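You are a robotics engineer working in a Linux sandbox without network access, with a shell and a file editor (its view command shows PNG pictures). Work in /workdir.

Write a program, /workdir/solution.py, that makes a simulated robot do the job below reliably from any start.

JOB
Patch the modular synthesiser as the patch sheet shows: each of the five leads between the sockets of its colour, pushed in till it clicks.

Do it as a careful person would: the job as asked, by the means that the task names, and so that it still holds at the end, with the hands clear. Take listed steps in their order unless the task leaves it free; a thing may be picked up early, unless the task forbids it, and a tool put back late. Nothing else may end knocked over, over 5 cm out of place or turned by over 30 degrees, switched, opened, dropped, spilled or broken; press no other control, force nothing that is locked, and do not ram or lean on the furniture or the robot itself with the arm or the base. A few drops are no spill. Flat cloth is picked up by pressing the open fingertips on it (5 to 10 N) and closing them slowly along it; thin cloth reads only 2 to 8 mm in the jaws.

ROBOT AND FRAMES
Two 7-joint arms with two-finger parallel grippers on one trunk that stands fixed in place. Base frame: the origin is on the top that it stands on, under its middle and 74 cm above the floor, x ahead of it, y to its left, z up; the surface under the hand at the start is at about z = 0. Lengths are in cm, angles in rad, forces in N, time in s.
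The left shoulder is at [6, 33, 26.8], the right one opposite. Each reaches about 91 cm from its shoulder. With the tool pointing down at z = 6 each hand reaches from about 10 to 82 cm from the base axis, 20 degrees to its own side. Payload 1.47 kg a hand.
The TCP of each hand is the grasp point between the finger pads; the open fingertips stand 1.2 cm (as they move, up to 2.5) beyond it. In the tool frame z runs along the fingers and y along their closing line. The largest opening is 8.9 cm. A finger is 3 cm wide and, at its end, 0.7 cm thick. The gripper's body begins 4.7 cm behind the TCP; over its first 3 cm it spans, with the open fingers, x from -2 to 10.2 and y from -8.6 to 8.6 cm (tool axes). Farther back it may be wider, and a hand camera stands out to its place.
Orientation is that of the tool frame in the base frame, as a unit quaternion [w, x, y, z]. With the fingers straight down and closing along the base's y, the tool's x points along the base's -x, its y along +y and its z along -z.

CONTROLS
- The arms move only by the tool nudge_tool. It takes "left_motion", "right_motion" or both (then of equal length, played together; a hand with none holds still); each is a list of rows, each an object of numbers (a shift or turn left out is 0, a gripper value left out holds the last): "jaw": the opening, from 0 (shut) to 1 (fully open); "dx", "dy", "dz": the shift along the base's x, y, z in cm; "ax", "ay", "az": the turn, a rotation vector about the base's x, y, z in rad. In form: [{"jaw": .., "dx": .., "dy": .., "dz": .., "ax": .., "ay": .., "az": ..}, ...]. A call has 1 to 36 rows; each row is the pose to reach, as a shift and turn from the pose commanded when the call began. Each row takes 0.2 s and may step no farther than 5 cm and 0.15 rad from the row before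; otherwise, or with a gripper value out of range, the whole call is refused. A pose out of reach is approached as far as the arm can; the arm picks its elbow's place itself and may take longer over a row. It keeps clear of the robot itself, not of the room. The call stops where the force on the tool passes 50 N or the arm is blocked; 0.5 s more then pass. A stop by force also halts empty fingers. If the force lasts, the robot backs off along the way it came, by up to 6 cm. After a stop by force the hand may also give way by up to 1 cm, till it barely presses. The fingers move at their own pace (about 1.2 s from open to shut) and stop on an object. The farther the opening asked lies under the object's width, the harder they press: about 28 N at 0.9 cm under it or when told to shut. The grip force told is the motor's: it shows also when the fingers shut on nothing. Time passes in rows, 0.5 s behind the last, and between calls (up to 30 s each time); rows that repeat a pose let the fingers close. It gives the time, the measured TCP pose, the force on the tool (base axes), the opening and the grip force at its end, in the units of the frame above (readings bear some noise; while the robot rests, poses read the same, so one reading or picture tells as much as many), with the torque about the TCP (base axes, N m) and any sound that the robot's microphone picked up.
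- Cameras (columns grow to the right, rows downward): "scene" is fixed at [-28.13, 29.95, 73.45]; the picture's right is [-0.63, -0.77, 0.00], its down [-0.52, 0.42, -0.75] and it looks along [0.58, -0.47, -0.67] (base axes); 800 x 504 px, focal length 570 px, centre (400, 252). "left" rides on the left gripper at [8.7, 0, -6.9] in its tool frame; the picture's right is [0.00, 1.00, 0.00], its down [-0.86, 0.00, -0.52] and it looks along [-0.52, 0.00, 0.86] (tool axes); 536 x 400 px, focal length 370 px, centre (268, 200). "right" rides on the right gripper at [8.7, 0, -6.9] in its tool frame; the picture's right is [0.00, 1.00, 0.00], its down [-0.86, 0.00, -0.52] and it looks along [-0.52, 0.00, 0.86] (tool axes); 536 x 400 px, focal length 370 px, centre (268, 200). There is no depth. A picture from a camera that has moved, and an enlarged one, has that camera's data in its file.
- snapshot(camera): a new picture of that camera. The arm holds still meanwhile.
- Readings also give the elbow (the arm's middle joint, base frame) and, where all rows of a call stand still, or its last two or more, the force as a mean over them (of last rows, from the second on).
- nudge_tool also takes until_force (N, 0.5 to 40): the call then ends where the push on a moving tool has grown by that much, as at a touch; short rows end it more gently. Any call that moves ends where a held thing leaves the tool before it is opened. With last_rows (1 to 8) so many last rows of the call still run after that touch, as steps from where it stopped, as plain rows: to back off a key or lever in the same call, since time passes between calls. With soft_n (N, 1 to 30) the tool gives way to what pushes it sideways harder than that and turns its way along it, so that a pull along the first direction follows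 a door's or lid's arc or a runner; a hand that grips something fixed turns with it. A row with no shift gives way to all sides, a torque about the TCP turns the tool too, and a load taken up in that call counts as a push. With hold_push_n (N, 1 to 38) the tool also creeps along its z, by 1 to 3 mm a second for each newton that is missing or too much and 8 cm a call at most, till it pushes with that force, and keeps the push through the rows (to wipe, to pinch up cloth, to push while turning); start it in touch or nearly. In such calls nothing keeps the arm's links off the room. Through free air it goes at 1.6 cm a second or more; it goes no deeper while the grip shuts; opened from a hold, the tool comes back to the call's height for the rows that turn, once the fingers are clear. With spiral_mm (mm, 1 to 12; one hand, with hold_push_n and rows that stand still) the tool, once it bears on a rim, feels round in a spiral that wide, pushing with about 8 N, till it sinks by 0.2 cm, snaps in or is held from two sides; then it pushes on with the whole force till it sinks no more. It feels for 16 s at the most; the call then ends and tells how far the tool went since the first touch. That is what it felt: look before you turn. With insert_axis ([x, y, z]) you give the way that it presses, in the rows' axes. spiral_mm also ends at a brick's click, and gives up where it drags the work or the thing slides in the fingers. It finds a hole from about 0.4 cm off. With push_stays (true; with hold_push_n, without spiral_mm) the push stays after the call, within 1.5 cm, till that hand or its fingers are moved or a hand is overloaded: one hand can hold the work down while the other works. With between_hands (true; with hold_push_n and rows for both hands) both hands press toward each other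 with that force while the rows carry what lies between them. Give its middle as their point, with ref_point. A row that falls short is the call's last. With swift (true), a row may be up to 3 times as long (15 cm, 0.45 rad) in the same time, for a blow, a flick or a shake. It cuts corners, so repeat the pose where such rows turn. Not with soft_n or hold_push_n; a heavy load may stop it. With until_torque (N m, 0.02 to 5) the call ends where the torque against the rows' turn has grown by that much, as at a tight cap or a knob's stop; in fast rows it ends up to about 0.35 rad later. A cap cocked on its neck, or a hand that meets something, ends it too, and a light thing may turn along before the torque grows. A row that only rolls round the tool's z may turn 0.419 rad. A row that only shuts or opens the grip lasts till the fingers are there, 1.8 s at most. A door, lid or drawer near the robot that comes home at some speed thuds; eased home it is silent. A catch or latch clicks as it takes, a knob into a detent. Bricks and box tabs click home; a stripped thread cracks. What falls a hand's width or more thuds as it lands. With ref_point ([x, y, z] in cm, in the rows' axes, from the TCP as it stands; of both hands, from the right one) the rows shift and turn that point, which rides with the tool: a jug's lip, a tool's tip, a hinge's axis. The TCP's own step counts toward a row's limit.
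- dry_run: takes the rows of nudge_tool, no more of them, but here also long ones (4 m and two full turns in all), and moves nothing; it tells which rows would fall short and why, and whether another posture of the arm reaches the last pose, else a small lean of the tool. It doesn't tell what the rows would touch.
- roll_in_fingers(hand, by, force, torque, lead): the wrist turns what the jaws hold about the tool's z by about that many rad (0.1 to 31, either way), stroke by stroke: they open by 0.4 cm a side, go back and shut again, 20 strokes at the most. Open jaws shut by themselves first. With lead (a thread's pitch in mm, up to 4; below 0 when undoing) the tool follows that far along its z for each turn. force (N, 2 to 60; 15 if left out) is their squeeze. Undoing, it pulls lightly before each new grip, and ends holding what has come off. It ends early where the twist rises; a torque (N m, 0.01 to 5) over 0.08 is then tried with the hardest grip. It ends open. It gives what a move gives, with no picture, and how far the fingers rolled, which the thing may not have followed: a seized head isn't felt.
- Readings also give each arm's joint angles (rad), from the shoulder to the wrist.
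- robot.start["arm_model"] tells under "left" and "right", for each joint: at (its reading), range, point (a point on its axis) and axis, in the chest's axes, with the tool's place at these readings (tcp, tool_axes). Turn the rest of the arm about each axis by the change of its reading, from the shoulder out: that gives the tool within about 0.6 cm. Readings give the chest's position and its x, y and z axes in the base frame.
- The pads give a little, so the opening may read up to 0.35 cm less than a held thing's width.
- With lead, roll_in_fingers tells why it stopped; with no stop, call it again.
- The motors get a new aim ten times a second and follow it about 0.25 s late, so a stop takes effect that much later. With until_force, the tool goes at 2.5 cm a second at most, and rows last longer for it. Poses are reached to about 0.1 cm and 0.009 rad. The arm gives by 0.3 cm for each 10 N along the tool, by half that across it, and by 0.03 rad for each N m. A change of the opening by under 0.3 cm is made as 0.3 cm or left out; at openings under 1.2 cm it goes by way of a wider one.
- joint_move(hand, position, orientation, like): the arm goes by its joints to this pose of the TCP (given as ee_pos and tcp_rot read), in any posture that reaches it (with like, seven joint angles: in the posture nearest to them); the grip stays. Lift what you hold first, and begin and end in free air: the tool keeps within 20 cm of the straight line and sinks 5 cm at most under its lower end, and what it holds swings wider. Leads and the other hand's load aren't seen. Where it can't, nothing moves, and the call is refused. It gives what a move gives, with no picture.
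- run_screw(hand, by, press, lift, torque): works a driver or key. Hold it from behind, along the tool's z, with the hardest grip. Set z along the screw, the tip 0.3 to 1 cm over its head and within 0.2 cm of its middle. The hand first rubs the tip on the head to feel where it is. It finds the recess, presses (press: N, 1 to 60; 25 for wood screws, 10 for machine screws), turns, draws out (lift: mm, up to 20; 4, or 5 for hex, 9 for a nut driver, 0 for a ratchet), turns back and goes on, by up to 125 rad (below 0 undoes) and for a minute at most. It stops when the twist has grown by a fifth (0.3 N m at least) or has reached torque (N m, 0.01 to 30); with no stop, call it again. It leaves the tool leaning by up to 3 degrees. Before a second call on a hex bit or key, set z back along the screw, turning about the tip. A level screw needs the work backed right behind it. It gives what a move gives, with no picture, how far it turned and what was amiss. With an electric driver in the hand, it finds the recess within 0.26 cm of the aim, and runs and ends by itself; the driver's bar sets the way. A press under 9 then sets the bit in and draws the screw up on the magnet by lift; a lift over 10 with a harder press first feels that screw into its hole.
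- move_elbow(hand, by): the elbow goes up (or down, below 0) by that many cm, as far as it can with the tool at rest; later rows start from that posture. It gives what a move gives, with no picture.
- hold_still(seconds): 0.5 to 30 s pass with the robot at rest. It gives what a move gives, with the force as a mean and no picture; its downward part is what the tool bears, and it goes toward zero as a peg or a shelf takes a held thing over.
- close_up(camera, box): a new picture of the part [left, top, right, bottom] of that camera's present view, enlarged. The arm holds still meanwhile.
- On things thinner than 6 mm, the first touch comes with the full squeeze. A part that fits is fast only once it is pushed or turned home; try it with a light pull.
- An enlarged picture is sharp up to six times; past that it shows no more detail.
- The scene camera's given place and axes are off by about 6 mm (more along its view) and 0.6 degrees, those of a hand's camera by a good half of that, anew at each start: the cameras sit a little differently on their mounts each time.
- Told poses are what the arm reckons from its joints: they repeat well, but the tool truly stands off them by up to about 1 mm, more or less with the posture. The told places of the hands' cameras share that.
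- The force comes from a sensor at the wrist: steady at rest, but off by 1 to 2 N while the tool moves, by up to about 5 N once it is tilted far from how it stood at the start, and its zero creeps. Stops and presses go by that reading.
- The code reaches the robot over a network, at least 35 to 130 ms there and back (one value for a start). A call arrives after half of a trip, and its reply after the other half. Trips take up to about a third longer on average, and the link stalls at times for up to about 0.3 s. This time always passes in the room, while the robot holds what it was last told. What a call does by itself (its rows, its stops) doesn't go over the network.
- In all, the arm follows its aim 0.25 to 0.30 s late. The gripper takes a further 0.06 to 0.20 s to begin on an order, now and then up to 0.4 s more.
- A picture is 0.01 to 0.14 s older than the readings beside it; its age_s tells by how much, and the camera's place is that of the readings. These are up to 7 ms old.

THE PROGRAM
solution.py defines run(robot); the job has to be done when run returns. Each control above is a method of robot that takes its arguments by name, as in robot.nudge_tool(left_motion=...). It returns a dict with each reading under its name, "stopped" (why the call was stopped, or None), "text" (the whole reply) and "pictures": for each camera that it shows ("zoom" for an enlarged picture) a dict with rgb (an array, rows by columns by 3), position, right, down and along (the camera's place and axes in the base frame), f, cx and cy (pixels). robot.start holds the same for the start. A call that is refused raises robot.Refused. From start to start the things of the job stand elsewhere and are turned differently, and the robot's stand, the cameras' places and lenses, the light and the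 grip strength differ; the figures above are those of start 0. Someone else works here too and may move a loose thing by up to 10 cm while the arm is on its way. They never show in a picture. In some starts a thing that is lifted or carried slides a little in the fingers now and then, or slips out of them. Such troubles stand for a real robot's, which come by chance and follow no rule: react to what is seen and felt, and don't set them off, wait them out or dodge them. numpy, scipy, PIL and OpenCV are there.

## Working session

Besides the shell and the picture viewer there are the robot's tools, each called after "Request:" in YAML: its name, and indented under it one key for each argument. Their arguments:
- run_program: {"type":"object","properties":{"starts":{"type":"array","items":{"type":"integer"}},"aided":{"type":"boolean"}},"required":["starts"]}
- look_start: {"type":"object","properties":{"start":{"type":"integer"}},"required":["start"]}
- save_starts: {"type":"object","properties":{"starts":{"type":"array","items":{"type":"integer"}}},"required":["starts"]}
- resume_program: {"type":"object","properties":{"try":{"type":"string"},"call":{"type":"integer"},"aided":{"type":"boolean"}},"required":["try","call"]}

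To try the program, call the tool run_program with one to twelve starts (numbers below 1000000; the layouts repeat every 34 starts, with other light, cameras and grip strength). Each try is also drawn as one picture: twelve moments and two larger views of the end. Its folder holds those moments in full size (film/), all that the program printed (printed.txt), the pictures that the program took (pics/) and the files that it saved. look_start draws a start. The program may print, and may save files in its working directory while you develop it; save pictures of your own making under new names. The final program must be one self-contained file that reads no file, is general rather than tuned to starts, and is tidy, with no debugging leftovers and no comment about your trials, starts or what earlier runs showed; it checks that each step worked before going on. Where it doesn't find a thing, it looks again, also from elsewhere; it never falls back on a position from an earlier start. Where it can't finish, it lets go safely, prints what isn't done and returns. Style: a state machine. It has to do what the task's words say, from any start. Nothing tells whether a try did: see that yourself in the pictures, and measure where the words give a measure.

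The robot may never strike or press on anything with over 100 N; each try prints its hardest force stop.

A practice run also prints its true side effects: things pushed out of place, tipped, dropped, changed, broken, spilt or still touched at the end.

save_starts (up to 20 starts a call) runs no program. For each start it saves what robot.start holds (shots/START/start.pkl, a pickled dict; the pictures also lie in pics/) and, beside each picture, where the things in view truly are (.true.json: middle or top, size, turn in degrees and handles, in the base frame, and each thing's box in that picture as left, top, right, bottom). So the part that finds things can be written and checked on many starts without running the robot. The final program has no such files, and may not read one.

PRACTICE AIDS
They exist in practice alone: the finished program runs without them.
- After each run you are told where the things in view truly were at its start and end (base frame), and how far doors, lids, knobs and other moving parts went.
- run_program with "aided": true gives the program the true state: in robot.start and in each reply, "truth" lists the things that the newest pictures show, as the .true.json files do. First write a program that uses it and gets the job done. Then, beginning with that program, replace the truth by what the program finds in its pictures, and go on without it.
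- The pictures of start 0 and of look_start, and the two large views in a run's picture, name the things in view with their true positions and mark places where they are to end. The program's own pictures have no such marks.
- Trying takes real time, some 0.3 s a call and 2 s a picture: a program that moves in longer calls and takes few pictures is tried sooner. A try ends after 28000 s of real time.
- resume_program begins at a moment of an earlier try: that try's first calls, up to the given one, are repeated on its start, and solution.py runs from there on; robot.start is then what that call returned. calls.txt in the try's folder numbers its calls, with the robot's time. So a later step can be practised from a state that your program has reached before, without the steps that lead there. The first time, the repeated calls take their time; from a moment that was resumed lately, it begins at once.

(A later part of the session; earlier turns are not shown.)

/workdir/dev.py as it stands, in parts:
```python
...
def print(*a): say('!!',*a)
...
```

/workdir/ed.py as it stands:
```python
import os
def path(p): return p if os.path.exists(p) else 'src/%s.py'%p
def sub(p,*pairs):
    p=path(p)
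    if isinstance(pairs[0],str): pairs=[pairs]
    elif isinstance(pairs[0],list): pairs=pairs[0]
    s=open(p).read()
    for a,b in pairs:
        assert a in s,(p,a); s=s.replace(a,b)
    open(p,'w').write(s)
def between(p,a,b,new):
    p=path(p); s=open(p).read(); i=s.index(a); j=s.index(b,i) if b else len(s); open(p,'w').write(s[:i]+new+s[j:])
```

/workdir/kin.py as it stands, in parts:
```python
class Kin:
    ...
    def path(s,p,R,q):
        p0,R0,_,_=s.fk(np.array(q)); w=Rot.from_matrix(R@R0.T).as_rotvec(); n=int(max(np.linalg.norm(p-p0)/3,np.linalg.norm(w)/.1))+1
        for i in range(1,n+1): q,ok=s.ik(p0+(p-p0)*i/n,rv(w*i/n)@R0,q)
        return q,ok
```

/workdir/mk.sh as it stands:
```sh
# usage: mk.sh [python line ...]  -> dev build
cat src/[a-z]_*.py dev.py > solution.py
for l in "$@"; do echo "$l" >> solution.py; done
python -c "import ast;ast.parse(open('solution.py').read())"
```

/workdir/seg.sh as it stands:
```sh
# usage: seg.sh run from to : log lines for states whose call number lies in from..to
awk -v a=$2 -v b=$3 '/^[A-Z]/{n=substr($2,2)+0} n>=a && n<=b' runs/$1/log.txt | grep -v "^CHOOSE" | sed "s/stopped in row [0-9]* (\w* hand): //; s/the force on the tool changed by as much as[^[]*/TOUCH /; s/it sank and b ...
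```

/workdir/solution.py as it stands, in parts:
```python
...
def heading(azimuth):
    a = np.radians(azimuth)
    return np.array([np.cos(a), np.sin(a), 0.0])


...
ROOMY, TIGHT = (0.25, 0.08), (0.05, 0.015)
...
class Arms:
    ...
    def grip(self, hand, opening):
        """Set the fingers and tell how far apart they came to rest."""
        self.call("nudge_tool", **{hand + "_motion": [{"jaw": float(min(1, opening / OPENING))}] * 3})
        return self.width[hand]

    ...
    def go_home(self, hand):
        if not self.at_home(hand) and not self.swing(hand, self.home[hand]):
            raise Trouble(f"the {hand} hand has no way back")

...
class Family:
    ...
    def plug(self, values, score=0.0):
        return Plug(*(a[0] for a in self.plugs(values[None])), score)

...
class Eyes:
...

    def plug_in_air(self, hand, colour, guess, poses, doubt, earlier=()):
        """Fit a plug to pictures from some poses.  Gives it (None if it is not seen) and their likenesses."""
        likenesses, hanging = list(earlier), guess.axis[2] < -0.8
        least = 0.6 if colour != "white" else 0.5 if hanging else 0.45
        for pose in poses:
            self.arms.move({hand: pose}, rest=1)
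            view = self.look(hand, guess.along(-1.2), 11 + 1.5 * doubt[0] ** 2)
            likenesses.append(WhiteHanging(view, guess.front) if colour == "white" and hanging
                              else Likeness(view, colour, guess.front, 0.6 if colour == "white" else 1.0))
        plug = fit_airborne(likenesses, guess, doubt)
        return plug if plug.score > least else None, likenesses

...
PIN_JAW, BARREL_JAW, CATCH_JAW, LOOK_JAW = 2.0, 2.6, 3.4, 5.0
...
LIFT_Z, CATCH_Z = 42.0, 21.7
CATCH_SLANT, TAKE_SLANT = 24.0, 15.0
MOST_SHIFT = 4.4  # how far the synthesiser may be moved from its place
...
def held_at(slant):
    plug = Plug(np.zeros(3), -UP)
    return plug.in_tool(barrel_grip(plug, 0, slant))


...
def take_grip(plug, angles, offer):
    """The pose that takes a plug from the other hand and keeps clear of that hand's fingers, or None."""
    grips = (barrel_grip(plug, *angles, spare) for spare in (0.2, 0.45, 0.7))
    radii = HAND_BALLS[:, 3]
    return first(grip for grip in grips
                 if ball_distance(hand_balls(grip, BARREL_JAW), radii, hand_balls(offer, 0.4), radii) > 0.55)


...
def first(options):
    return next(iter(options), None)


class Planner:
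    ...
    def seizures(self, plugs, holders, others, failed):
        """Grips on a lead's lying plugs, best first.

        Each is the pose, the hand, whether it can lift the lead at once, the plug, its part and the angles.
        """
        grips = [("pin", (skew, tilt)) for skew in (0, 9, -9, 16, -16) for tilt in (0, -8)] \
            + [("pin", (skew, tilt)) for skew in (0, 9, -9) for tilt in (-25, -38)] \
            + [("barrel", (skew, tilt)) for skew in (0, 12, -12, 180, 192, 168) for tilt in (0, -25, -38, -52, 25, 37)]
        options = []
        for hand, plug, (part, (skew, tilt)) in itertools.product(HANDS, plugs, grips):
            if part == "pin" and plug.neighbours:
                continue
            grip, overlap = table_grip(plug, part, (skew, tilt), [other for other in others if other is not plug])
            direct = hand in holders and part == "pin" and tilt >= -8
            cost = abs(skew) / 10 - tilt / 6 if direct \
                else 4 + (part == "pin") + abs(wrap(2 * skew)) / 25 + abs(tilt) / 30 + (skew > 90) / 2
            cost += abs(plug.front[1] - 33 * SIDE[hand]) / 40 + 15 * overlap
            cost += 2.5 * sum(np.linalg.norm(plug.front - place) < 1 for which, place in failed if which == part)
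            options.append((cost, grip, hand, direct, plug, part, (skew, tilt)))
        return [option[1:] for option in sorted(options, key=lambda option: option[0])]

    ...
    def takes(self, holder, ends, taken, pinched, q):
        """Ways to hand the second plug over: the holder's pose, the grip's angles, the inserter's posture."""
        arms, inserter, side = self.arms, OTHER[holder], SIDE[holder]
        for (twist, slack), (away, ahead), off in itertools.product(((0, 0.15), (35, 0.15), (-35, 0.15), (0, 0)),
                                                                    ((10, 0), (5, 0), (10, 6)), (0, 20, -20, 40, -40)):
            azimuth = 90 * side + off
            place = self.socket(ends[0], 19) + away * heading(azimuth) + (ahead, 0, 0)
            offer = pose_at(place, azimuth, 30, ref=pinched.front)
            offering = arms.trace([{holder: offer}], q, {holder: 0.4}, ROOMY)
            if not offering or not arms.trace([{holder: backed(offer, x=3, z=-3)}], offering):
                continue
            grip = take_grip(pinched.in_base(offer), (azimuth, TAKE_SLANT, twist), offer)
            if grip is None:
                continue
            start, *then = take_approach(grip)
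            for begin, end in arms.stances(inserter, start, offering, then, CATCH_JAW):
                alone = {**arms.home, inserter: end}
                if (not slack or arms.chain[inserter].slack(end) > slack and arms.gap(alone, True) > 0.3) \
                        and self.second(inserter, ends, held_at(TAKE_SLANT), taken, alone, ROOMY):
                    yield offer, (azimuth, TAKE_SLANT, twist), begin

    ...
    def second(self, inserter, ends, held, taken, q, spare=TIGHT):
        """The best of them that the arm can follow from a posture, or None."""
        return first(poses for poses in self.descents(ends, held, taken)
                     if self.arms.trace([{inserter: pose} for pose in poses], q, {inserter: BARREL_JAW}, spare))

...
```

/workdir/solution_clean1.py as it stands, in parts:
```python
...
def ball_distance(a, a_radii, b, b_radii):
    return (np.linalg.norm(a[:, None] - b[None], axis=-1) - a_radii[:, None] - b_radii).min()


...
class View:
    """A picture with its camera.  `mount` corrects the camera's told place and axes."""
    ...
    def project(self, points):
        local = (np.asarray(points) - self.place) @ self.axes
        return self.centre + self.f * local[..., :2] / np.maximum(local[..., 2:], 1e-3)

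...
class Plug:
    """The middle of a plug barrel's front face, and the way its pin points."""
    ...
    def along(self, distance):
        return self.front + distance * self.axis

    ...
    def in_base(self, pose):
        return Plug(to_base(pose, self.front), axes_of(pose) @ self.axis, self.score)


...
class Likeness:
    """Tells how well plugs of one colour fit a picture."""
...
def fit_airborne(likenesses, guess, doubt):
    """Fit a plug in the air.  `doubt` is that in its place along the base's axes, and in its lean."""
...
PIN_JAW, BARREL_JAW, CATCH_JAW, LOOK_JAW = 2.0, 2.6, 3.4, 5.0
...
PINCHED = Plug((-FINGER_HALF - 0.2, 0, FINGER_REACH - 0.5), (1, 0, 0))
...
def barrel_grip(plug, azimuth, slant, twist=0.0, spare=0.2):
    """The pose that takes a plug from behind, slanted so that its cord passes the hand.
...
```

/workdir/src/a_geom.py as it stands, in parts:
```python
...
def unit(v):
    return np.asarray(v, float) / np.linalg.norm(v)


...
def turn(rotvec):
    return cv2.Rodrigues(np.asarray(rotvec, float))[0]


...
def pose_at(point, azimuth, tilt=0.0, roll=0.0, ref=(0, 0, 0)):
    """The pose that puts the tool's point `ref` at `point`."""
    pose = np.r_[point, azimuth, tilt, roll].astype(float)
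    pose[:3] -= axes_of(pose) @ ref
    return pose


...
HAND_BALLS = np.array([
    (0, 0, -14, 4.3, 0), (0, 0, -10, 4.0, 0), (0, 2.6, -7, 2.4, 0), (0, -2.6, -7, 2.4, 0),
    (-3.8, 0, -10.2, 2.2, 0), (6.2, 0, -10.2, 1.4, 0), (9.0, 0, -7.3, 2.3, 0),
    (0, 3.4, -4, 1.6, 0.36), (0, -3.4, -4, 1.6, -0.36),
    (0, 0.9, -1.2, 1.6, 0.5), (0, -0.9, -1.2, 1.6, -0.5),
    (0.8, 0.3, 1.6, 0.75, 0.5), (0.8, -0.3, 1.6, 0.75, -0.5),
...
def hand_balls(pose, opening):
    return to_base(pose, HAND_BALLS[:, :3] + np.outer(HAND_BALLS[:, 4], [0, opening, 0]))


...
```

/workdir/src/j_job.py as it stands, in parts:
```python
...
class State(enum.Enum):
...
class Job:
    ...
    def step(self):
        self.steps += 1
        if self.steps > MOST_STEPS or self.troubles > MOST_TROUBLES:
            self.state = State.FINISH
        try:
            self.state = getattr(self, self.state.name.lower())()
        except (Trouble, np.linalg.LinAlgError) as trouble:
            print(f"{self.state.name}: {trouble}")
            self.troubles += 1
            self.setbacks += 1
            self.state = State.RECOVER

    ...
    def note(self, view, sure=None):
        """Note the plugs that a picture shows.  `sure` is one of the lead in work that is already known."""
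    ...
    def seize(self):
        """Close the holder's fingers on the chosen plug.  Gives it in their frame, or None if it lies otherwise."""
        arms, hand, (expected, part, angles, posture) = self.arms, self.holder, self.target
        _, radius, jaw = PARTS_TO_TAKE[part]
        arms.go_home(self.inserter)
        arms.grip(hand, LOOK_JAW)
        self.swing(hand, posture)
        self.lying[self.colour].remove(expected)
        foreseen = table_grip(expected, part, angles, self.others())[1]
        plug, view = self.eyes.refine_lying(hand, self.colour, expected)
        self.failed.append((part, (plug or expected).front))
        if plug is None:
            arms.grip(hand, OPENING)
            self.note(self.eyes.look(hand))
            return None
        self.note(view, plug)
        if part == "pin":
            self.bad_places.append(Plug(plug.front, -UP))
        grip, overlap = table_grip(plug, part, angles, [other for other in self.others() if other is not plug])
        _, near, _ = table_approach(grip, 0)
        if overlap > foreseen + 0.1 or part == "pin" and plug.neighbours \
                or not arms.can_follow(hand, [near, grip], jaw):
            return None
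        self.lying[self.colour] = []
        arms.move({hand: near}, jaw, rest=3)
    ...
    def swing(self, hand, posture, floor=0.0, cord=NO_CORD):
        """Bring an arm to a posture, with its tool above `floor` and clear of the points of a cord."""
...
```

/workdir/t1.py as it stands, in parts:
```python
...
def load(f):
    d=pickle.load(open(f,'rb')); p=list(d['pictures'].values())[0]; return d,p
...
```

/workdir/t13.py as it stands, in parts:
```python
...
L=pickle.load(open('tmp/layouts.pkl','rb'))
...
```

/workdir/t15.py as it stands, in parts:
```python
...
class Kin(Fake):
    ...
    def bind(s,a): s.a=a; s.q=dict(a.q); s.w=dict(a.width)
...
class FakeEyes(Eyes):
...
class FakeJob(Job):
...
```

```bash
cd /workdir; cat > t98.py <<'E'
from t31 import *
ims=[]
for s,n in ((178,328),(198,134),(203,226)):
    fs=sorted(glob.glob('runs/040_start%d/pics/*.png'%s),key=lambda f:int(os.path.basename(f).split('_')[0]))
    k=[l.split() for l in open('runs/040_start%d/calls.txt'%s)]; idx=sum(1 for l in k if int(l[0])<n and l[3] in('snapshot','close_up'))
    nums=[int(os.path.basename(f).split('_')[0]) for f in fs]
    sel=[f for f,m in zip(fs,nums) if m<n][-2:] if max(nums)>400 else [f for f,m in zip(fs,nums) if m in(idx-1,idx)]
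    print(s,sel); ims.append(np.vstack([cv2.resize(cv2.imread(f),(402,300)) for f in sel[-2:]]))
cv2.imwrite('tmp/a.png',np.hstack(ims))
offer=pose_at((22,10,24),90,30,ref=PINCHED.front); radii=HAND_BALLS[:,3]
for slide in (0,-0.15):
  for pitch in (-40,-30,-20,-10,0,10,20,30,40):
    ax=turn(np.radians(pitch)*np.array([0,1.,0]))@PINCHED.axis; p=Plug(PINCHED.along(0.7)-(0.7+slide)*ax,ax).in_base(offer)
    print(slide,pitch,p.axis,[np.round([ball_distance(hand_balls(barrel_grip(p,90,15,tw,sp),BARREL_JAW),radii,hand_balls(offer,.4),radii) for sp in(.2,.45,.7,.95)],2).tolist() for tw in (0,35)])
E
timeout 60 python t98.py; sed -n '/^HAND_BALLS/,/^def ball_dist/p' src/a_geom.py | head -32
```

```text
178 ['runs/040_start178/pics/325_zoom.png', 'runs/040_start178/pics/327_zoom.png']
198 ['runs/040_start198/pics/128_zoom.png', 'runs/040_start198/pics/133_zoom.png']
203 ['runs/040_start203/pics/218_zoom.png', 'runs/040_start203/pics/220_zoom.png']
0 -40 [-0.    0.34 -0.94] [[-4.59, -4.72, -4.81, -4.88], [-0.77, -0.65, -0.51, -0.34]]
0 -30 [-0.    0.5  -0.87] [[-3.19, -3.08, -2.97, -2.84], [-0.33, -0.17, 0.01, 0.2]]
0 -20 [-0.    0.64 -0.77] [[-2.71, -2.48, -2.24, -2.0], [0.13, 0.32, 0.51, 0.72]]
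0 -10 [-0.    0.77 -0.64] [[-0.9, -0.66, -0.41, -0.16], [0.58, 0.78, 1.0, 1.22]]
0 0 [-0.    0.87 -0.5 ] [[1.02, 1.24, 1.46, 1.69], [1.01, 1.23, 1.46, 1.69]]
0 10 [-0.    0.94 -0.34] [[1.09, 1.31, 1.54, 1.77], [1.15, 1.36, 1.58, 1.81]]
0 20 [-0.    0.98 -0.17] [[1.16, 1.38, 1.61, 1.84], [1.23, 1.44, 1.67, 1.89]]
0 30 [-0.  1.  0.] [[1.23, 1.45, 1.67, 1.9], [1.28, 1.5, 1.72, 1.95]]
0 40 [-0.    0.98  0.17] [[1.28, 1.5, 1.73, 1.96], [1.31, 1.53, 1.75, 1.98]]
-0.15 -40 [-0.    0.34 -0.94] [[-4.51, -4.65, -4.76, -4.84], [-0.83, -0.73, -0.6, -0.44]]
-0.15 -30 [-0.    0.5  -0.87] [[-3.24, -3.15, -3.04, -2.92], [-0.42, -0.27, -0.1, 0.08]]
-0.15 -20 [-0.    0.64 -0.77] [[-2.85, -2.62, -2.39, -2.15], [0.02, 0.2, 0.39, 0.6]]
-0.15 -10 [-0.    0.77 -0.64] [[-1.05, -0.8, -0.56, -0.31], [0.45, 0.66, 0.87, 1.09]]
-0.15 0 [-0.    0.87 -0.5 ] [[0.89, 1.1, 1.33, 1.55], [0.88, 1.1, 1.33, 1.55]]
-0.15 10 [-0.    0.94 -0.34] [[0.96, 1.18, 1.4, 1.63], [1.02, 1.23, 1.45, 1.67]]
-0.15 20 [-0.    0.98 -0.17] [[1.03, 1.25, 1.47, 1.7], [1.1, 1.31, 1.53, 1.76]]
-0.15 30 [-0.  1.  0.] [[1.09, 1.31, 1.54, 1.76], [1.16, 1.37, 1.59, 1.81]]
-0.15 40 [-0.    0.98  0.17] [[1.15, 1.37, 1.59, 1.82], [1.18, 1.4, 1.62, 1.84]]
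HAND_BALLS = np.array([
    (0, 0, -14, 4.3, 0), (0, 0, -10, 4.0, 0), (0, 2.6, -7, 2.4, 0), (0, -2.6, -7, 2.4, 0),
    (-3.8, 0, -10.2, 2.2, 0), (6.2, 0, -10.2, 1.4, 0), (9.0, 0, -7.3, 2.3, 0),
    (0, 3.4, -4, 1.6, 0.36), (0, -3.4, -4, 1.6, -0.36),
    (0, 0.9, -1.2, 1.6, 0.5), (0, -0.9, -1.2, 1.6, -0.5),
    (0.8, 0.3, 1.6, 0.75, 0.5), (0.8, -0.3, 1.6, 0.75, -0.5),
    (-0.8, 0.3, 1.6, 0.75, 0.5), (-0.8, -0.3, 1.6, 0.75, -0.5)])
RADII = np.r_[ARM_BALLS[:, 4], HAND_BALLS[:, 3]]
ARM = slice(0, len(ARM_BALLS))
TRUNK = slice(0, 10)
MOVING = slice(10, None)
FOREHAND = slice(len(ARM_BALLS) - 4, None)


def hand_balls(pose, opening):
    return to_base(pose, HAND_BALLS[:, :3] + np.outer(HAND_BALLS[:, 4], [0, opening, 0]))


class Chain:
    """The kinematics of one arm, solved the way its controller does."""

    def __init__(self, model, chest):
        self.low, self.high = np.array(model["range"]).T
        self.low[3], self.high[3] = 0.55, 3.09  # the elbow is neither stretched nor fully folded
        self._set(np.array(model["point"]) + chest, np.array(model["axis"]),
                  np.array(model["tcp"]) + chest, np.array(model["tool_axes"]).T)
        tcp, axes, points, joint_axes, _, _ = self.forward(-np.array(model["at"]))
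        self._set(points, joint_axes, tcp, axes)
        self.shoulder = points[0]

    def _set(self, points, joint_axes, tcp, axes):
        self.points, self.tcp, self.axes = points, tcp, axes
```

View /workdir/tmp/a.png

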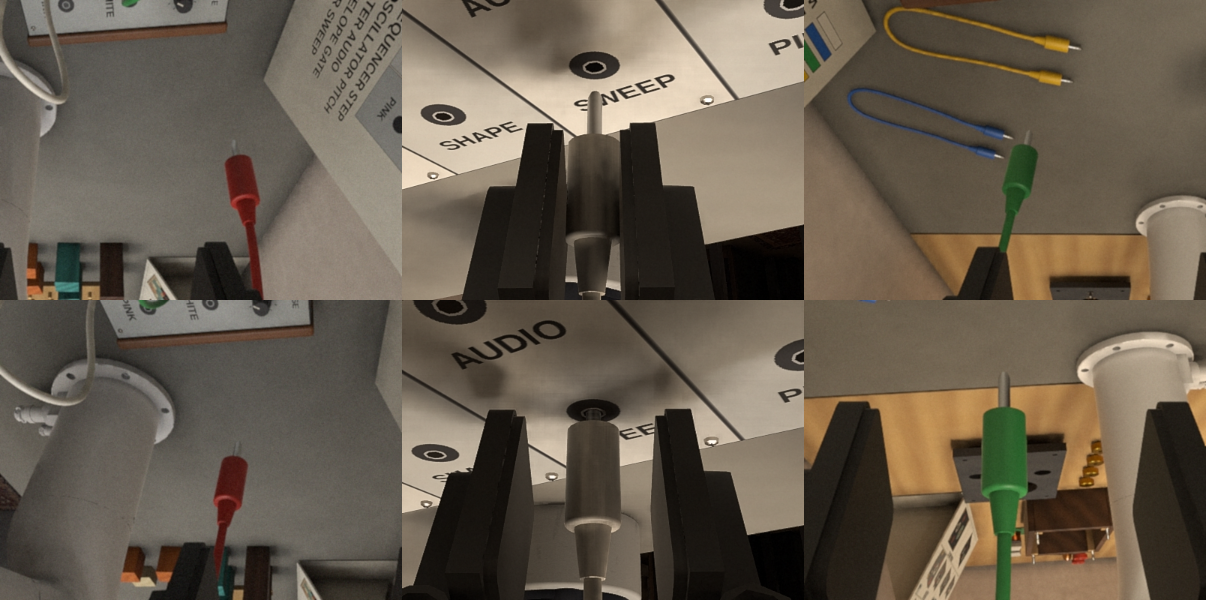

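```bash
cd /workdir; cat > t98.py <<'E'
from t31 import *
ims=[]
for s,n,c in ((178,321,'red'),(198,129,'white'),(203,221,'green')):
    fs=sorted(glob.glob('runs/040_start%d/pics/*.png'%s),key=lambda f:int(os.path.basename(f).split('_')[0]))[3:]
    k=[l.split() for l in open('runs/040_start%d/calls.txt'%s)]; idx=sum(1 for l in k if int(l[0])<n and l[3] in('snapshot','close_up'))
    sel=fs[idx-2:idx]; vs=[]
    for f in sel:
        p=json.load(open(f[:-3]+'json')); p['rgb']=cv2.imread(f)[...,::-1].copy()
        if s==178 and not vs: print({a:b for a,b in p.items() if a!='rgb'})
        vs.append(View(p,'left',np.zeros(6),None))
    ims.append(np.vstack([cv2.resize(cv2.imread(f),(402,300)) for f in sel])); cv2.imwrite('tmp/a.png',np.hstack(ims))
    mid=least_squares(lambda x:np.concatenate([v.project(x)-(268,200) for v in vs]),vs[0].place+14*np.array(p['along'])).x
    al,dn=np.array(p['along']),np.array(p['down']); z=.86*al-.52*dn; x=-.52*al-.86*dn; ax=unit(np.sin(.26)*x+np.cos(.26)*z)
    g=Plug(mid+1.2*ax,ax); pl=fit_airborne([Likeness(v,c,g.front,.6 if c=='white' else 1) for v in vs],g,(.6,.6,.6,20))
    print(s,sel[0][-14:],'guess',g.front,g.axis,'fit',pl.front,pl.axis,round(pl.score,2),'pitch',np.degrees(np.arcsin(pl.axis[2])).round()+30)
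offer=pose_at((22,10,24),90,30,ref=PINCHED.front); radii=HAND_BALLS[:,3]
for pitch in (-50,-40,-30,-20):
    ax=turn(np.radians(pitch)*np.array([0,1.,0]))@PINCHED.axis; p=Plug(PINCHED.along(0.7)-(0.6)*ax,ax).in_base(offer)
    print(pitch,[(tw,np.round([ball_distance(hand_balls(barrel_grip(p,90,15,tw,sp),BARREL_JAW),radii,hand_balls(offer,.4),radii) for sp in(.2,.7)],1).tolist()) for tw in (35,55,70,90,130,180)])
E
timeout 60 python t98.py 2>&1 | cut -c1-260
```

```text
{'position': [20.44, 0.92, 40.3], 'right': [-1.0, 0.0013, 0.0005], 'down': [0.0011, 0.9739, -0.2271], 'along': [-0.0008, -0.2271, -0.9739], 'f': 770.1, 'cx': 127.4, 'cy': 177.1, 'age_s': 0.031}
178 s/364_zoom.png guess [17.49 -3.29 23.92] [ 0.   -0.86 -0.51] fit [17.45 -3.26 24.01] [ 0.05 -0.59 -0.81] 0.75 pitch -24.0
198 s/156_zoom.png guess [16.62 -7.95 23.64] [-0.3   0.82 -0.49] fit [16.42 -8.45 23.8 ] [-0.22  0.5  -0.83] 0.57 pitch -27.0
203 s/258_zoom.png guess [ 27.6  -19.77  23.75] [-0.    0.86 -0.51] fit [ 27.64 -19.85  24.25] [-0.01  0.59 -0.81] 0.75 pitch -24.0
-50 [(35, [-2.2, -2.3]), (55, [-2.2, -2.3]), (70, [-1.7, -1.8]), (90, [-1.3, -1.1]), (130, [-0.9, -0.7]), (180, [0.1, 0.2])]
-40 [(35, [-0.8, -0.6]), (55, [-0.7, -0.4]), (70, [-0.8, -0.5]), (90, [-0.7, -0.5]), (130, [-0.4, -0.1]), (180, [0.5, 0.7])]
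-30 [(35, [-0.4, -0.1]), (55, [-0.3, 0.0]), (70, [-0.4, -0.1]), (90, [-0.3, 0.0]), (130, [0.0, 0.4]), (180, [0.9, 1.1])]
-20 [(35, [0.1, 0.4]), (55, [0.1, 0.5]), (70, [0.1, 0.4]), (90, [0.1, 0.5]), (130, [0.5, 0.9]), (180, [1.1, 1.5])]
```

View /workdir/tmp/a.png

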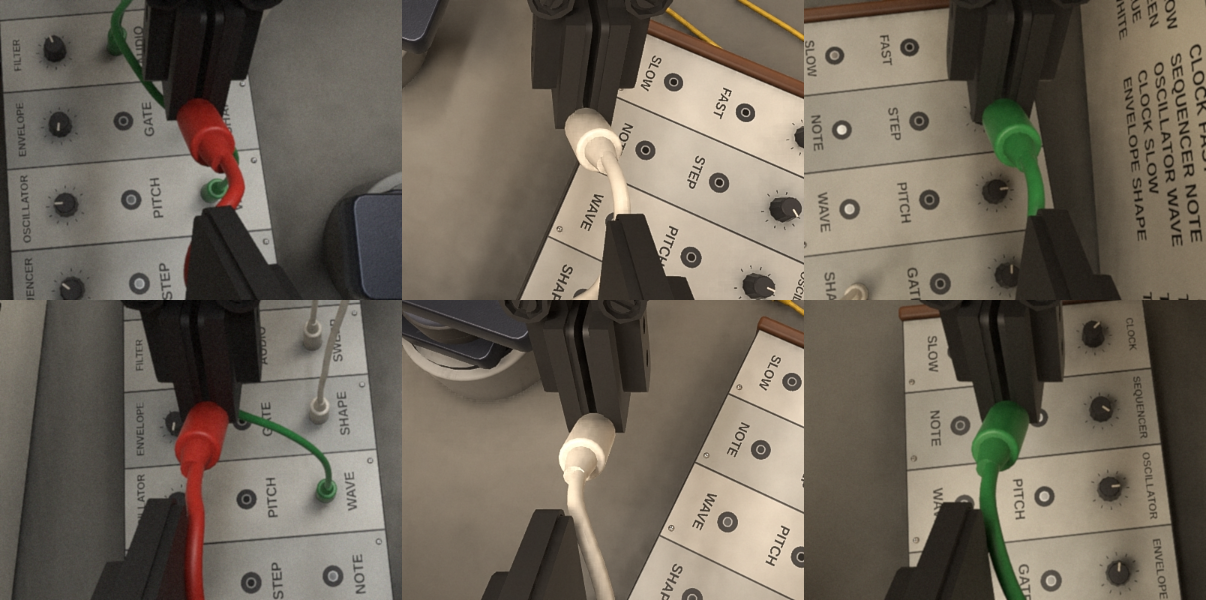

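```bash
cd /workdir; cat > p26.py <<'E'
from ed import *
sub('g_eyes','''list(earlier), guess.axis[2] < -0.8''','''list(earlier), bool(earlier) or guess.axis[2] < -0.95 + 0.15 * (doubt[0] > 1)''')
sub('g_eyes','''bool(earlier) or guess.axis[2] < -0.95 + 0.15 * (doubt[0] > 1)''','''bool(earlier) or doubt[0] > 1''')
sub('j_job',[('except (Trouble, np.linalg.LinAlgError) as trouble','except (Trouble, ValueError) as trouble'),
('''        arms.go_home(self.inserter)
        arms.grip(hand, LOOK_JAW)
        self.swing(hand, posture)
''','''        self.failed.append((part, angles, expected.front))
        arms.go_home(self.inserter)
        arms.grip(hand, LOOK_JAW)
        self.swing(hand, posture)
'''),
('''        self.failed.append((part, (plug or expected).front))
        if plug is None:''','''        if plug is None:'''),
('''        self.note(view, plug)
        if part''','''        self.failed[-1] = part, angles, plug.front
        self.note(view, plug)
        if part''')])
sub('h_plan',[('''CATCH_SLANT, TAKE_SLANT = 24.0, 15.0''','''CATCH_SLANT, TAKE_SLANT, FLAT_SLANT = 24.0, 15.0, 8.0'''),
('''            cost += 2.5 * sum(np.linalg.norm(plug.front - place) < 1 for which, place in failed if which == part)
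''','''            for which, angles, place in failed:
                apart = np.linalg.norm(plug.front - place) if which == part else np.inf
                alike = angles[1] == tilt and abs(angles[0] - skew) < 90
                cost += 2.5 * (apart < 1) + 3 * (apart < 5 and alike and part == "barrel")
'''),
('''    grips = (barrel_grip(plug, *angles, spare) for spare in (0.2, 0.45, 0.7))
    radii = HAND_BALLS[:, 3]
    return first(grip for grip in grips
                 if ball_distance(hand_balls(grip, BARREL_JAW), radii, hand_balls(offer, 0.4), radii) > 0.55)''',
'''    grips = [barrel_grip(plug, *angles, spare) for spare in (0.2, 0.45, 0.7)]
    radii, gaps = HAND_BALLS[:, 3], (0.55, 0.3, 0.0) if angles[1] == FLAT_SLANT else (0.55,)
    return first(grip for gap, grip in itertools.product(gaps, grips)
                 if ball_distance(hand_balls(grip, BARREL_JAW), radii, hand_balls(offer, 0.4), radii) > gap)'''),
('''        for (twist, slack), (away, ahead), off in itertools.product(((0, 0.15), (35, 0.15), (-35, 0.15), (0, 0)),
                                                                    ((10, 0), (5, 0), (10, 6)), (0, 20, -20, 40, -40)):
''','''        manners = [(30, TAKE_SLANT, twist, slack) for twist, slack in ((0, 0.15), (35, 0.15), (-35, 0.15), (0, 0))]
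        pivot = np.degrees(np.arcsin(pinched.axis[2]))
        if pivot > 9:  # a plug that has turned toward the holder's wrist leaves room only for a flatter grip
            manners += [(tilt, FLAT_SLANT, twist, slack) for slack in (0.15, 0)
                        for tilt in (max(0, 30 - pivot), 30) for twist in (35, -35, 55, -55)]
        for (tilt, slant, twist, slack), (away, ahead), off in itertools.product(
                manners, ((10, 0), (5, 0), (10, 6)), (0, 20, -20, 40, -40)):
'''),
('pose_at(place, azimuth, 30, ref=pinched.front)','pose_at(place, azimuth, tilt, ref=pinched.front)'),
('(azimuth, TAKE_SLANT, twist)','(azimuth, slant, twist)'),
('self.second(inserter, ends, held_at(TAKE_SLANT), taken, alone, ROOMY)','self.second(inserter, ends, held_at(slant), taken, alone, ROOMY)')])
E
python p26.py; cat src/[a-z]_*.py > solution.py; grep -n "plug_in_air(" src/j_job.py | cut -c1-150
cat > t99.py <<'E'
from t15 import *
def go(n,pitch,colour):
    np.random.seed(n)
    r=Kin(n); j=FakeJob(r); r.bind(j.arms); r.job=j; j.eyes=e=FakeEyes(j.arms,j.room); e.l=L[n]; j.out=''; t=time.time()
    j.lying.update({c:[Plug(p+.9*heading(az),heading(az)) for p,az in ps] for c,ps in L[n]['plugs'].items()}); j.snagged=False
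    j.missing=lambda:[colour]; out=[]; tk=j.plan.takes
    for i in range(14):
        if len(j.seated)>=2 or j.troubles>1: break
        if j.state is State.TAKE:
            ax=turn(np.radians(pitch)*np.array([0,1.,0]))@PINCHED.axis; j.pinched=Plug(PINCHED.along(0.7)-0.6*ax,ax)
            p=first(tk(j.holder,j.ends,j.seated,j.pinched,j.arms.q)); out.append(str(p and (p[0][3:].round(),p[1])))
        out.append(j.state.name); j.step()
    print(n,pitch,' '.join(out),len(j.seated),'cpu %.0f'%(time.time()-t),flush=True)
for a in sys.argv[1:]: n,p,c=a.split(':'); go(int(n),int(p),c)
E
(timeout 50 python t99.py 28:-27:white 33:-24:green 6:-33:blue > tmp/o1.txt 2>&1 & timeout 50 python t99.py 8:-24:red 30:-26:blue 9:-28:yellow > tmp/o2.txt 2>&1; wait); cat tmp/o1.txt tmp/o2.txt | cut -c1-260
```

```text
360:        plug, _ = self.eyes.plug_in_air(hand, self.colour, plug, catch_approach(grip)[2:3], (0.2, 0.2, 0.2, 6), seen)
378:                plug, seen = self.eyes.plug_in_air(self.inserter, self.colour, guess, poses, doubt)
424:        seen, _ = self.eyes.plug_in_air(hand, self.colour, plug, take_approach(barrel_grip(plug, *angles))[1:3],
28 -27 SURVEY CHOOSE CLEAR CHOOSE PICK CATCH INSERT_FIRST (array([90.,  3.,  0.]), (90, 8.0, 35)) TAKE INSERT_SECOND 2 cpu 16
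Not patched: green
Traceback (most recent call last):
  File "/workdir/t99.py", line 14, in <module>
    for a in sys.argv[1:]: n,p,c=a.split(':'); go(int(n),int(p),c)
                                               ~~^^^^^^^^^^^^^^^^^
  File "/workdir/t99.py", line 12, in go
    out.append(j.state.name); j.step()
                              ~~~~~~^^
  File "/workdir/src/j_job.py", line 64, in step
    self.state = getattr(self, self.state.name.lower())()
                 ~~~~~~~^^^^^^^^^^^^^^^^^^^^^^^^^^^^^^^
AttributeError: 'FakeJob' object has no attribute 'done'
8 -24 SURVEY CHOOSE CLEAR PUT_BACK CHOOSE PICK CATCH INSERT_FIRST (array([-110.,    6.,    0.]), (-110, 8.0, 35)) TAKE INSERT_SECOND 2 cpu 28
30 -26 SURVEY CHOOSE CLEAR CHOOSE PICK CATCH INSERT_FIRST (array([90.,  4.,  0.]), (90, 8.0, 35)) TAKE INSERT_SECOND 2 cpu 13
9 -28 SURVEY CHOOSE PICK CATCH INSERT_FIRST (array([90.,  2.,  0.]), (90, 8.0, 35)) TAKE INSERT_SECOND 2 cpu 5
```

```bash
cd /workdir; python - <<'E'
from ed import *
sub('g_eyes',[('poses, doubt, earlier=()):','poses, doubt, earlier=None):'),
('''        """Fit a plug to pictures from some poses.  Gives it (None if it is not seen) and their likenesses."""
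''','''        """Fit a plug to pictures from some poses.  Gives it (None if it is not seen) and their likenesses.

        `earlier` holds the likenesses so far of a plug that hangs free, and is None for a plug in a hand.
        """
'''),('list(earlier), bool(earlier) or doubt[0] > 1','list(earlier or ()), earlier is not None')])
sub('j_job','self.colour, guess, poses, doubt)','self.colour, guess, poses, doubt, [])')
E
cat src/[a-z]_*.py > solution_clean2.py; awk 'length>120' solution_clean2.py | wc -l
bash mk.sh "LIMIT=640" "MAXTROUBLE=6" "LEADS=1" "SCENES=False" "Job.missing=lambda s: sorted(_missing(s),key=lambda c:c!=('blue' if s.room.sheet.origin[1]>-4 else 'white'))" "_run=run" "def run(robot): _run(robot); raise SystemExit('partial test, cut off on purpose')"
```

```text
0
```

Request:
run_program:
  starts: [198,200]
  aided: true

```text
start 198: the program crashed; ended at 326 s after 114 calls; force stops 0; side effects: none; picture: runs/041_start198/film.png
truly, at the start (base frame, cm): red mini lead middle [39.2, -34.7, 0.3]; red mini plug middle [30.2, -31.8, 0.6], turned -96.0 degrees; red mini plug middle [29.8, -35.9, 0.6], turned -95.0 degrees; yellow mini lead middle [27.4, 9.8, 0.3]; yellow mini plug middle [19.3, 14.7, 0.6], turned -108.0 degrees; yellow mini plug middle [18.0, 10.7, 0.6], turned -108.0 degrees; green mini lead middle [25.5, -39.7, 0.3]; green mini plug middle [18.4, -45.3, 0.6], turned -56.0 degrees; blue mini lead middle [38.2, 20.7, 0.3]; blue mini plug middle [29.4, 24.0, 0.6], turned -98.0 degrees; blue mini plug middle [28.8, 19.9, 0.6], turned -98.0 degrees; white mini lead middle [19.3, 18.5, 0.3]; white mini plug middle [10.0, 20.5, 0.6], turned -89.0 degrees; white mini plug middle [10.1, 16.3, 0.6],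 turned -89.0 degrees; clock knob middle [31.0, 1.6, 5.5], turned to 110.0 degrees (shut 0.0, open 300.0); patch sheet middle [43.8, -11.4, 14.7], turned -91.0 degrees
truly, at the end (base frame, cm): red mini lead middle [39.2, -34.7, 0.3]; red mini plug middle [30.2, -31.8, 0.6], turned -96.0 degrees; red mini plug middle [29.8, -35.9, 0.6], turned -95.0 degrees; yellow mini lead middle [27.4, 9.8, 0.3]; yellow mini plug middle [19.3, 14.6, 0.6], turned -108.0 degrees; yellow mini plug middle [18.0, 10.7, 0.6], turned -108.0 degrees; green mini lead middle [25.5, -39.7, 0.3]; green mini plug middle [16.1, -41.8, 0.6], turned -56.0 degrees; green mini plug middle [18.4, -45.3, 0.6], turned -56.0 degrees; blue mini lead middle [38.3, 20.7, 0.3]; blue mini plug middle [29.4, 24.0, 0.6], turned -98.0 degrees; blue mini plug middle [28.8, 19.5, 0.6], turned -96.0 degrees; white mini lead middle [23.7, 17.4, 1.0]; white mini plug middle [30.0, 14.2, 0.7], turned 93.0 degrees; white mini plug middle [15.4, 13.9, 0.7], turned -65.0 degrees; clock knob middle [31.0, 1.6, 5.5], turned to 110.0 degrees (shut 0.0, open 300.0)
truly, parts that move: clock knob turns from 0 (shut) to 300 (open) degrees: 110 at the start, 110 to 110 on the way, 110 at the end; sequencer knob turns from 0 (shut) to 300 (open) degrees: 190 at the start, 190 to 190 on the way, 190 at the end; noise knob turns from 0 (shut) to 300 (open) degrees: 0 at the start, 0 to 0 on the way, 0 at the end; filter knob turns from 0 (shut) to 300 (open) degrees: 220 at the start, 220 to 220 on the way, 220 at the end; oscillator knob turns from 0 (shut) to 300 (open) degrees: 150 at the start, 150 to 150 on the way, 150 at the end; envelope knob turns from 0 (shut) to 300 (open) degrees: 70 at the start, 70 to 70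 on the way, 70 at the end
EXC
partial test, cut off on purpose

start 200: the program crashed; ended at 367 s after 188 calls; force stops 0; side effects: mini white b is still touched; mini white a is still touched; mini white lead is still touched; picture: runs/041_start200/film.png
truly, at the start (base frame, cm): yellow mini lead middle [37.3, 32.1, 0.3]; yellow mini plug middle [28.0, 30.6, 0.6], turned -68.0 degrees; yellow mini plug middle [29.5, 26.7, 0.6], turned -68.0 degrees; green mini lead middle [38.0, -33.6, 0.3]; blue mini lead middle [24.9, 37.2, 0.3]; blue mini plug middle [15.4, 37.2, 0.6], turned -77.0 degrees; blue mini plug middle [16.3, 33.1, 0.6], turned -77.0 degrees; white mini lead middle [33.8, 50.2, 0.3]; white mini plug middle [24.6, 52.1, 0.6], turned -89.0 degrees; white mini plug middle [24.6, 47.9, 0.6], turned -89.0 degrees; patch sheet middle [44.5, 2.7, 14.7], turned -90.0 degrees; filter knob middle [30.6, -3.3, 5.5], turned to 220.0 degrees (shut 0.0, open 300.0); noise knob middle [31.2, -8.3, 5.5], turned to 0.0 degrees (shut 0.0, open 300.0); envelope knob middle [29.9, 1.7, 5.5], turned to 70.0 degrees (shut 0.0, open 300.0); oscillator knob middle [29.3, 6.6, 5.5], turned to 150.0 degrees (shut 0.0, open 300.0); clock knob middle [28.0, 16.5, 5.5], turned to 110.0 degrees (shut 0.0, open 300.0)
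truly, at the end (base frame, cm): red mini lead middle [25.0, -24.3, 0.3]; red mini plug middle [17.1, -19.4, 0.6], turned -113.0 degrees; yellow mini lead middle [37.3, 32.1, 0.3]; yellow mini plug middle [28.0, 30.6, 0.6], turned -68.0 degrees; yellow mini plug middle [29.5, 26.7, 0.6], turned -68.0 degrees; blue mini lead middle [24.9, 37.2, 0.3]; blue mini plug middle [15.4, 37.2, 0.6], turned -77.0 degrees; blue mini plug middle [16.3, 33.1, 0.6], turned -77.0 degrees; white mini lead middle [23.5, -3.3, 21.3]; white mini plug middle [21.8, 4.5, 31.2], turned 180.0 degrees; white mini plug middle [21.7, -4.4, 6.1], turned 26.0 degrees; filter knob middle [30.6, -3.3, 5.5], turned to 220.0 degrees (shut 0.0, open 300.0); modular synthesiser middle [25.3, 3.6, 2.6], turned -83.0 degrees; envelope knob middle [29.9, 1.7, 5.5], turned to 70.0 degrees (shut 0.0, open 300.0); oscillator knob middle [29.3, 6.6, 5.5], turned to 150.0 degrees (shut 0.0, open 300.0); sequencer knob middle [28.7, 11.6, 5.5], turned to 190.0 degrees (shut 0.0, open 300.0)
truly, parts that move: filter knob turns from 0 (shut) to 300 (open) degrees: 220 at the start, 220 to 220 on the way, 220 at the end; noise knob turns from 0 (shut) to 300 (open) degrees: 0 at the start, 0 to 0 on the way, 0 at the end; envelope knob turns from 0 (shut) to 300 (open) degrees: 70 at the start, 70 to 70 on the way, 70 at the end; oscillator knob turns from 0 (shut) to 300 (open) degrees: 150 at the start, 150 to 150 on the way, 150 at the end; clock knob turns from 0 (shut) to 300 (open) degrees: 110 at the start, 110 to 110 on the way, 110 at the end; sequencer knob turns from 0 (shut) to 300 (open) degrees: 190 at the start, 190 to 190 on the way, 190 at the end
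EXC
partial test, cut off on purpose
```

```bash
cd /workdir; cat src/[a-z]_*.py > solution.py; cmp solution.py solution_clean2.py && echo clean restored; for s in 198 200; do bash seg.sh 041_start$s 50 400 150 | grep -v PRESS | tail -32; echo; done
```

```text
clean restored
PUT_BACK #57 t=135 white right 
PICK #64 t=171 white left ['pin', (0, 0)]
   #68 refine_lying 0.92 [31.56 37.26  0.58] [ 0.23  0.97 -0.01] err [-0.04  0.08 -0.21] tilt 89/73
CATCH #74 t=212 white left 
   #84 plug_in_air 0.82 [21.98  2.14 23.71] [ 0.06  0.06 -1.  ] err [-0.07 -0.11  0.11] tilt 5/5
   #86 plug_in_air 0.77 [21.95  2.21 23.63] [ 0.05  0.06 -1.  ] err [-0.09 -0.04  0.03] tilt 4/5
INSERT_FIRST #89 t=238 white left 
   #91 the held thing left the tool; the commanded p ['heard: thud'] [('left', [20.25, -5.83, 40.4], [0.0, -0.2, 0.7], 0.0), ('right', [21.57, -18.17,
!! INSERT_FIRST: the held thing left the tool; the commanded pose is now the measured one
RECOVER #91 t=241 white left 
PUT_BACK #98 t=254 white left 
PICK #105 t=304 white left ['pin', (0, 0)]
   #114 refine_lying 0.69 [30.91 14.33  0.59] [ 1.    0.05 -0.02] err [ 0.01  0.09 -0.09] tilt 89/82

CLEAR #125 t=243 blue left ['barrel', (180, 37)]
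   #128 refine_lying 1.00 [15.52 33.01  0.59] [-0.97 -0.23 -0.01] err [0.1  0.11 0.  ] tilt 89/90
!! CLEAR: the left hand fell short
RECOVER #131 t=256 blue left 
SEARCH #136 t=264 blue left 
   [25.23  3.56  0.  ] 7.528747501886963 set() {'red': [([16.0, -19.0],), ([15.0, -23.0],)], 'yellow': [([29.0, 26.0],), ([27.0, 30.0],)], 'green': [(
PICK #145 t=283 white left ['pin', (0, 0)]
   #148 refine_lying 0.84 [23.76 52.15  0.65] [-1.   -0.02  0.05] err [0.06 0.06 0.  ] tilt 93/90
CATCH #154 t=316 white left 
   #166 plug_in_air 0.81 [21.15 15.99 21.59] [-0.05  0.05 -1.  ] err [ 0.09 -0.05 -0.01] tilt 4/5
   #168 plug_in_air 0.82 [21.15 16.   21.61] [-0.05  0.06 -1.  ] err [ 0.09 -0.05  0.01] tilt 4/5
INSERT_FIRST #171 t=342 white left 
   #176 TOUCH 'right', [20.86, -5.95, 9.5], [0.0, 0.6, 0.5], 1.24)] d-0.12
   #178 held_plug 0.78 [-0.18 -0.01  3.68] [0.41 0.   0.91] err [ 0.05 -0.06 -0.05] tilt 0/1
   #182 standing 0.68 [21.76 -4.42  5.3 ] [-0. -0. -1.] err [-0.04 -0.02  0.  ] tilt 0/0
 in push
    arms.press(hand, zero, force, lowest_corner(arms.pose[hand]) - PANEL_Z)
    ~~~~~~~~~~^^^^^^^^^^^^^^^^^^^^^^^^^^^^^^^^^^^^^^^^^^^^^^^^^^^^^^^^^^^^^
  File "solution.py", line 2590, in press
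    try: _press(s,hand,zero,force,travel)
         ~~~~~~^^^^^^^^^^^^^^^^^^^^^^^^^^
  File "solution.py", line 563, in press
    self.nudge({hand: step})
    ~~~~~~~~~~^^^^^^^^^^^^^^
  File "solution.py", line 541, in nudge
    reply = self.call("nudge_tool", **{
        hand + "_motion": [dict(zip(("dx", "dy", "dz"), map(float, shift * share)))
                           for share in np.linspace(0, 1, max(1, count) + 1)[1:]]
        for hand, shift in shifts.items()})
  File "solution.py", line 2546, in call
    if time.time()-_D['t0']>LIMIT or _D['n']>900: raise SystemError('watchdog')
                                                  ^^^^^^^^^^^^^^^^^^^^^^^^^^^^^
```

```bash
cd /workdir && timeout 20 python -c "ns={}; exec(open('solution.py').read(), ns); print('run' in ns)" && cmp solution.py solution_clean2.py && echo same
```

```text
True
same
```

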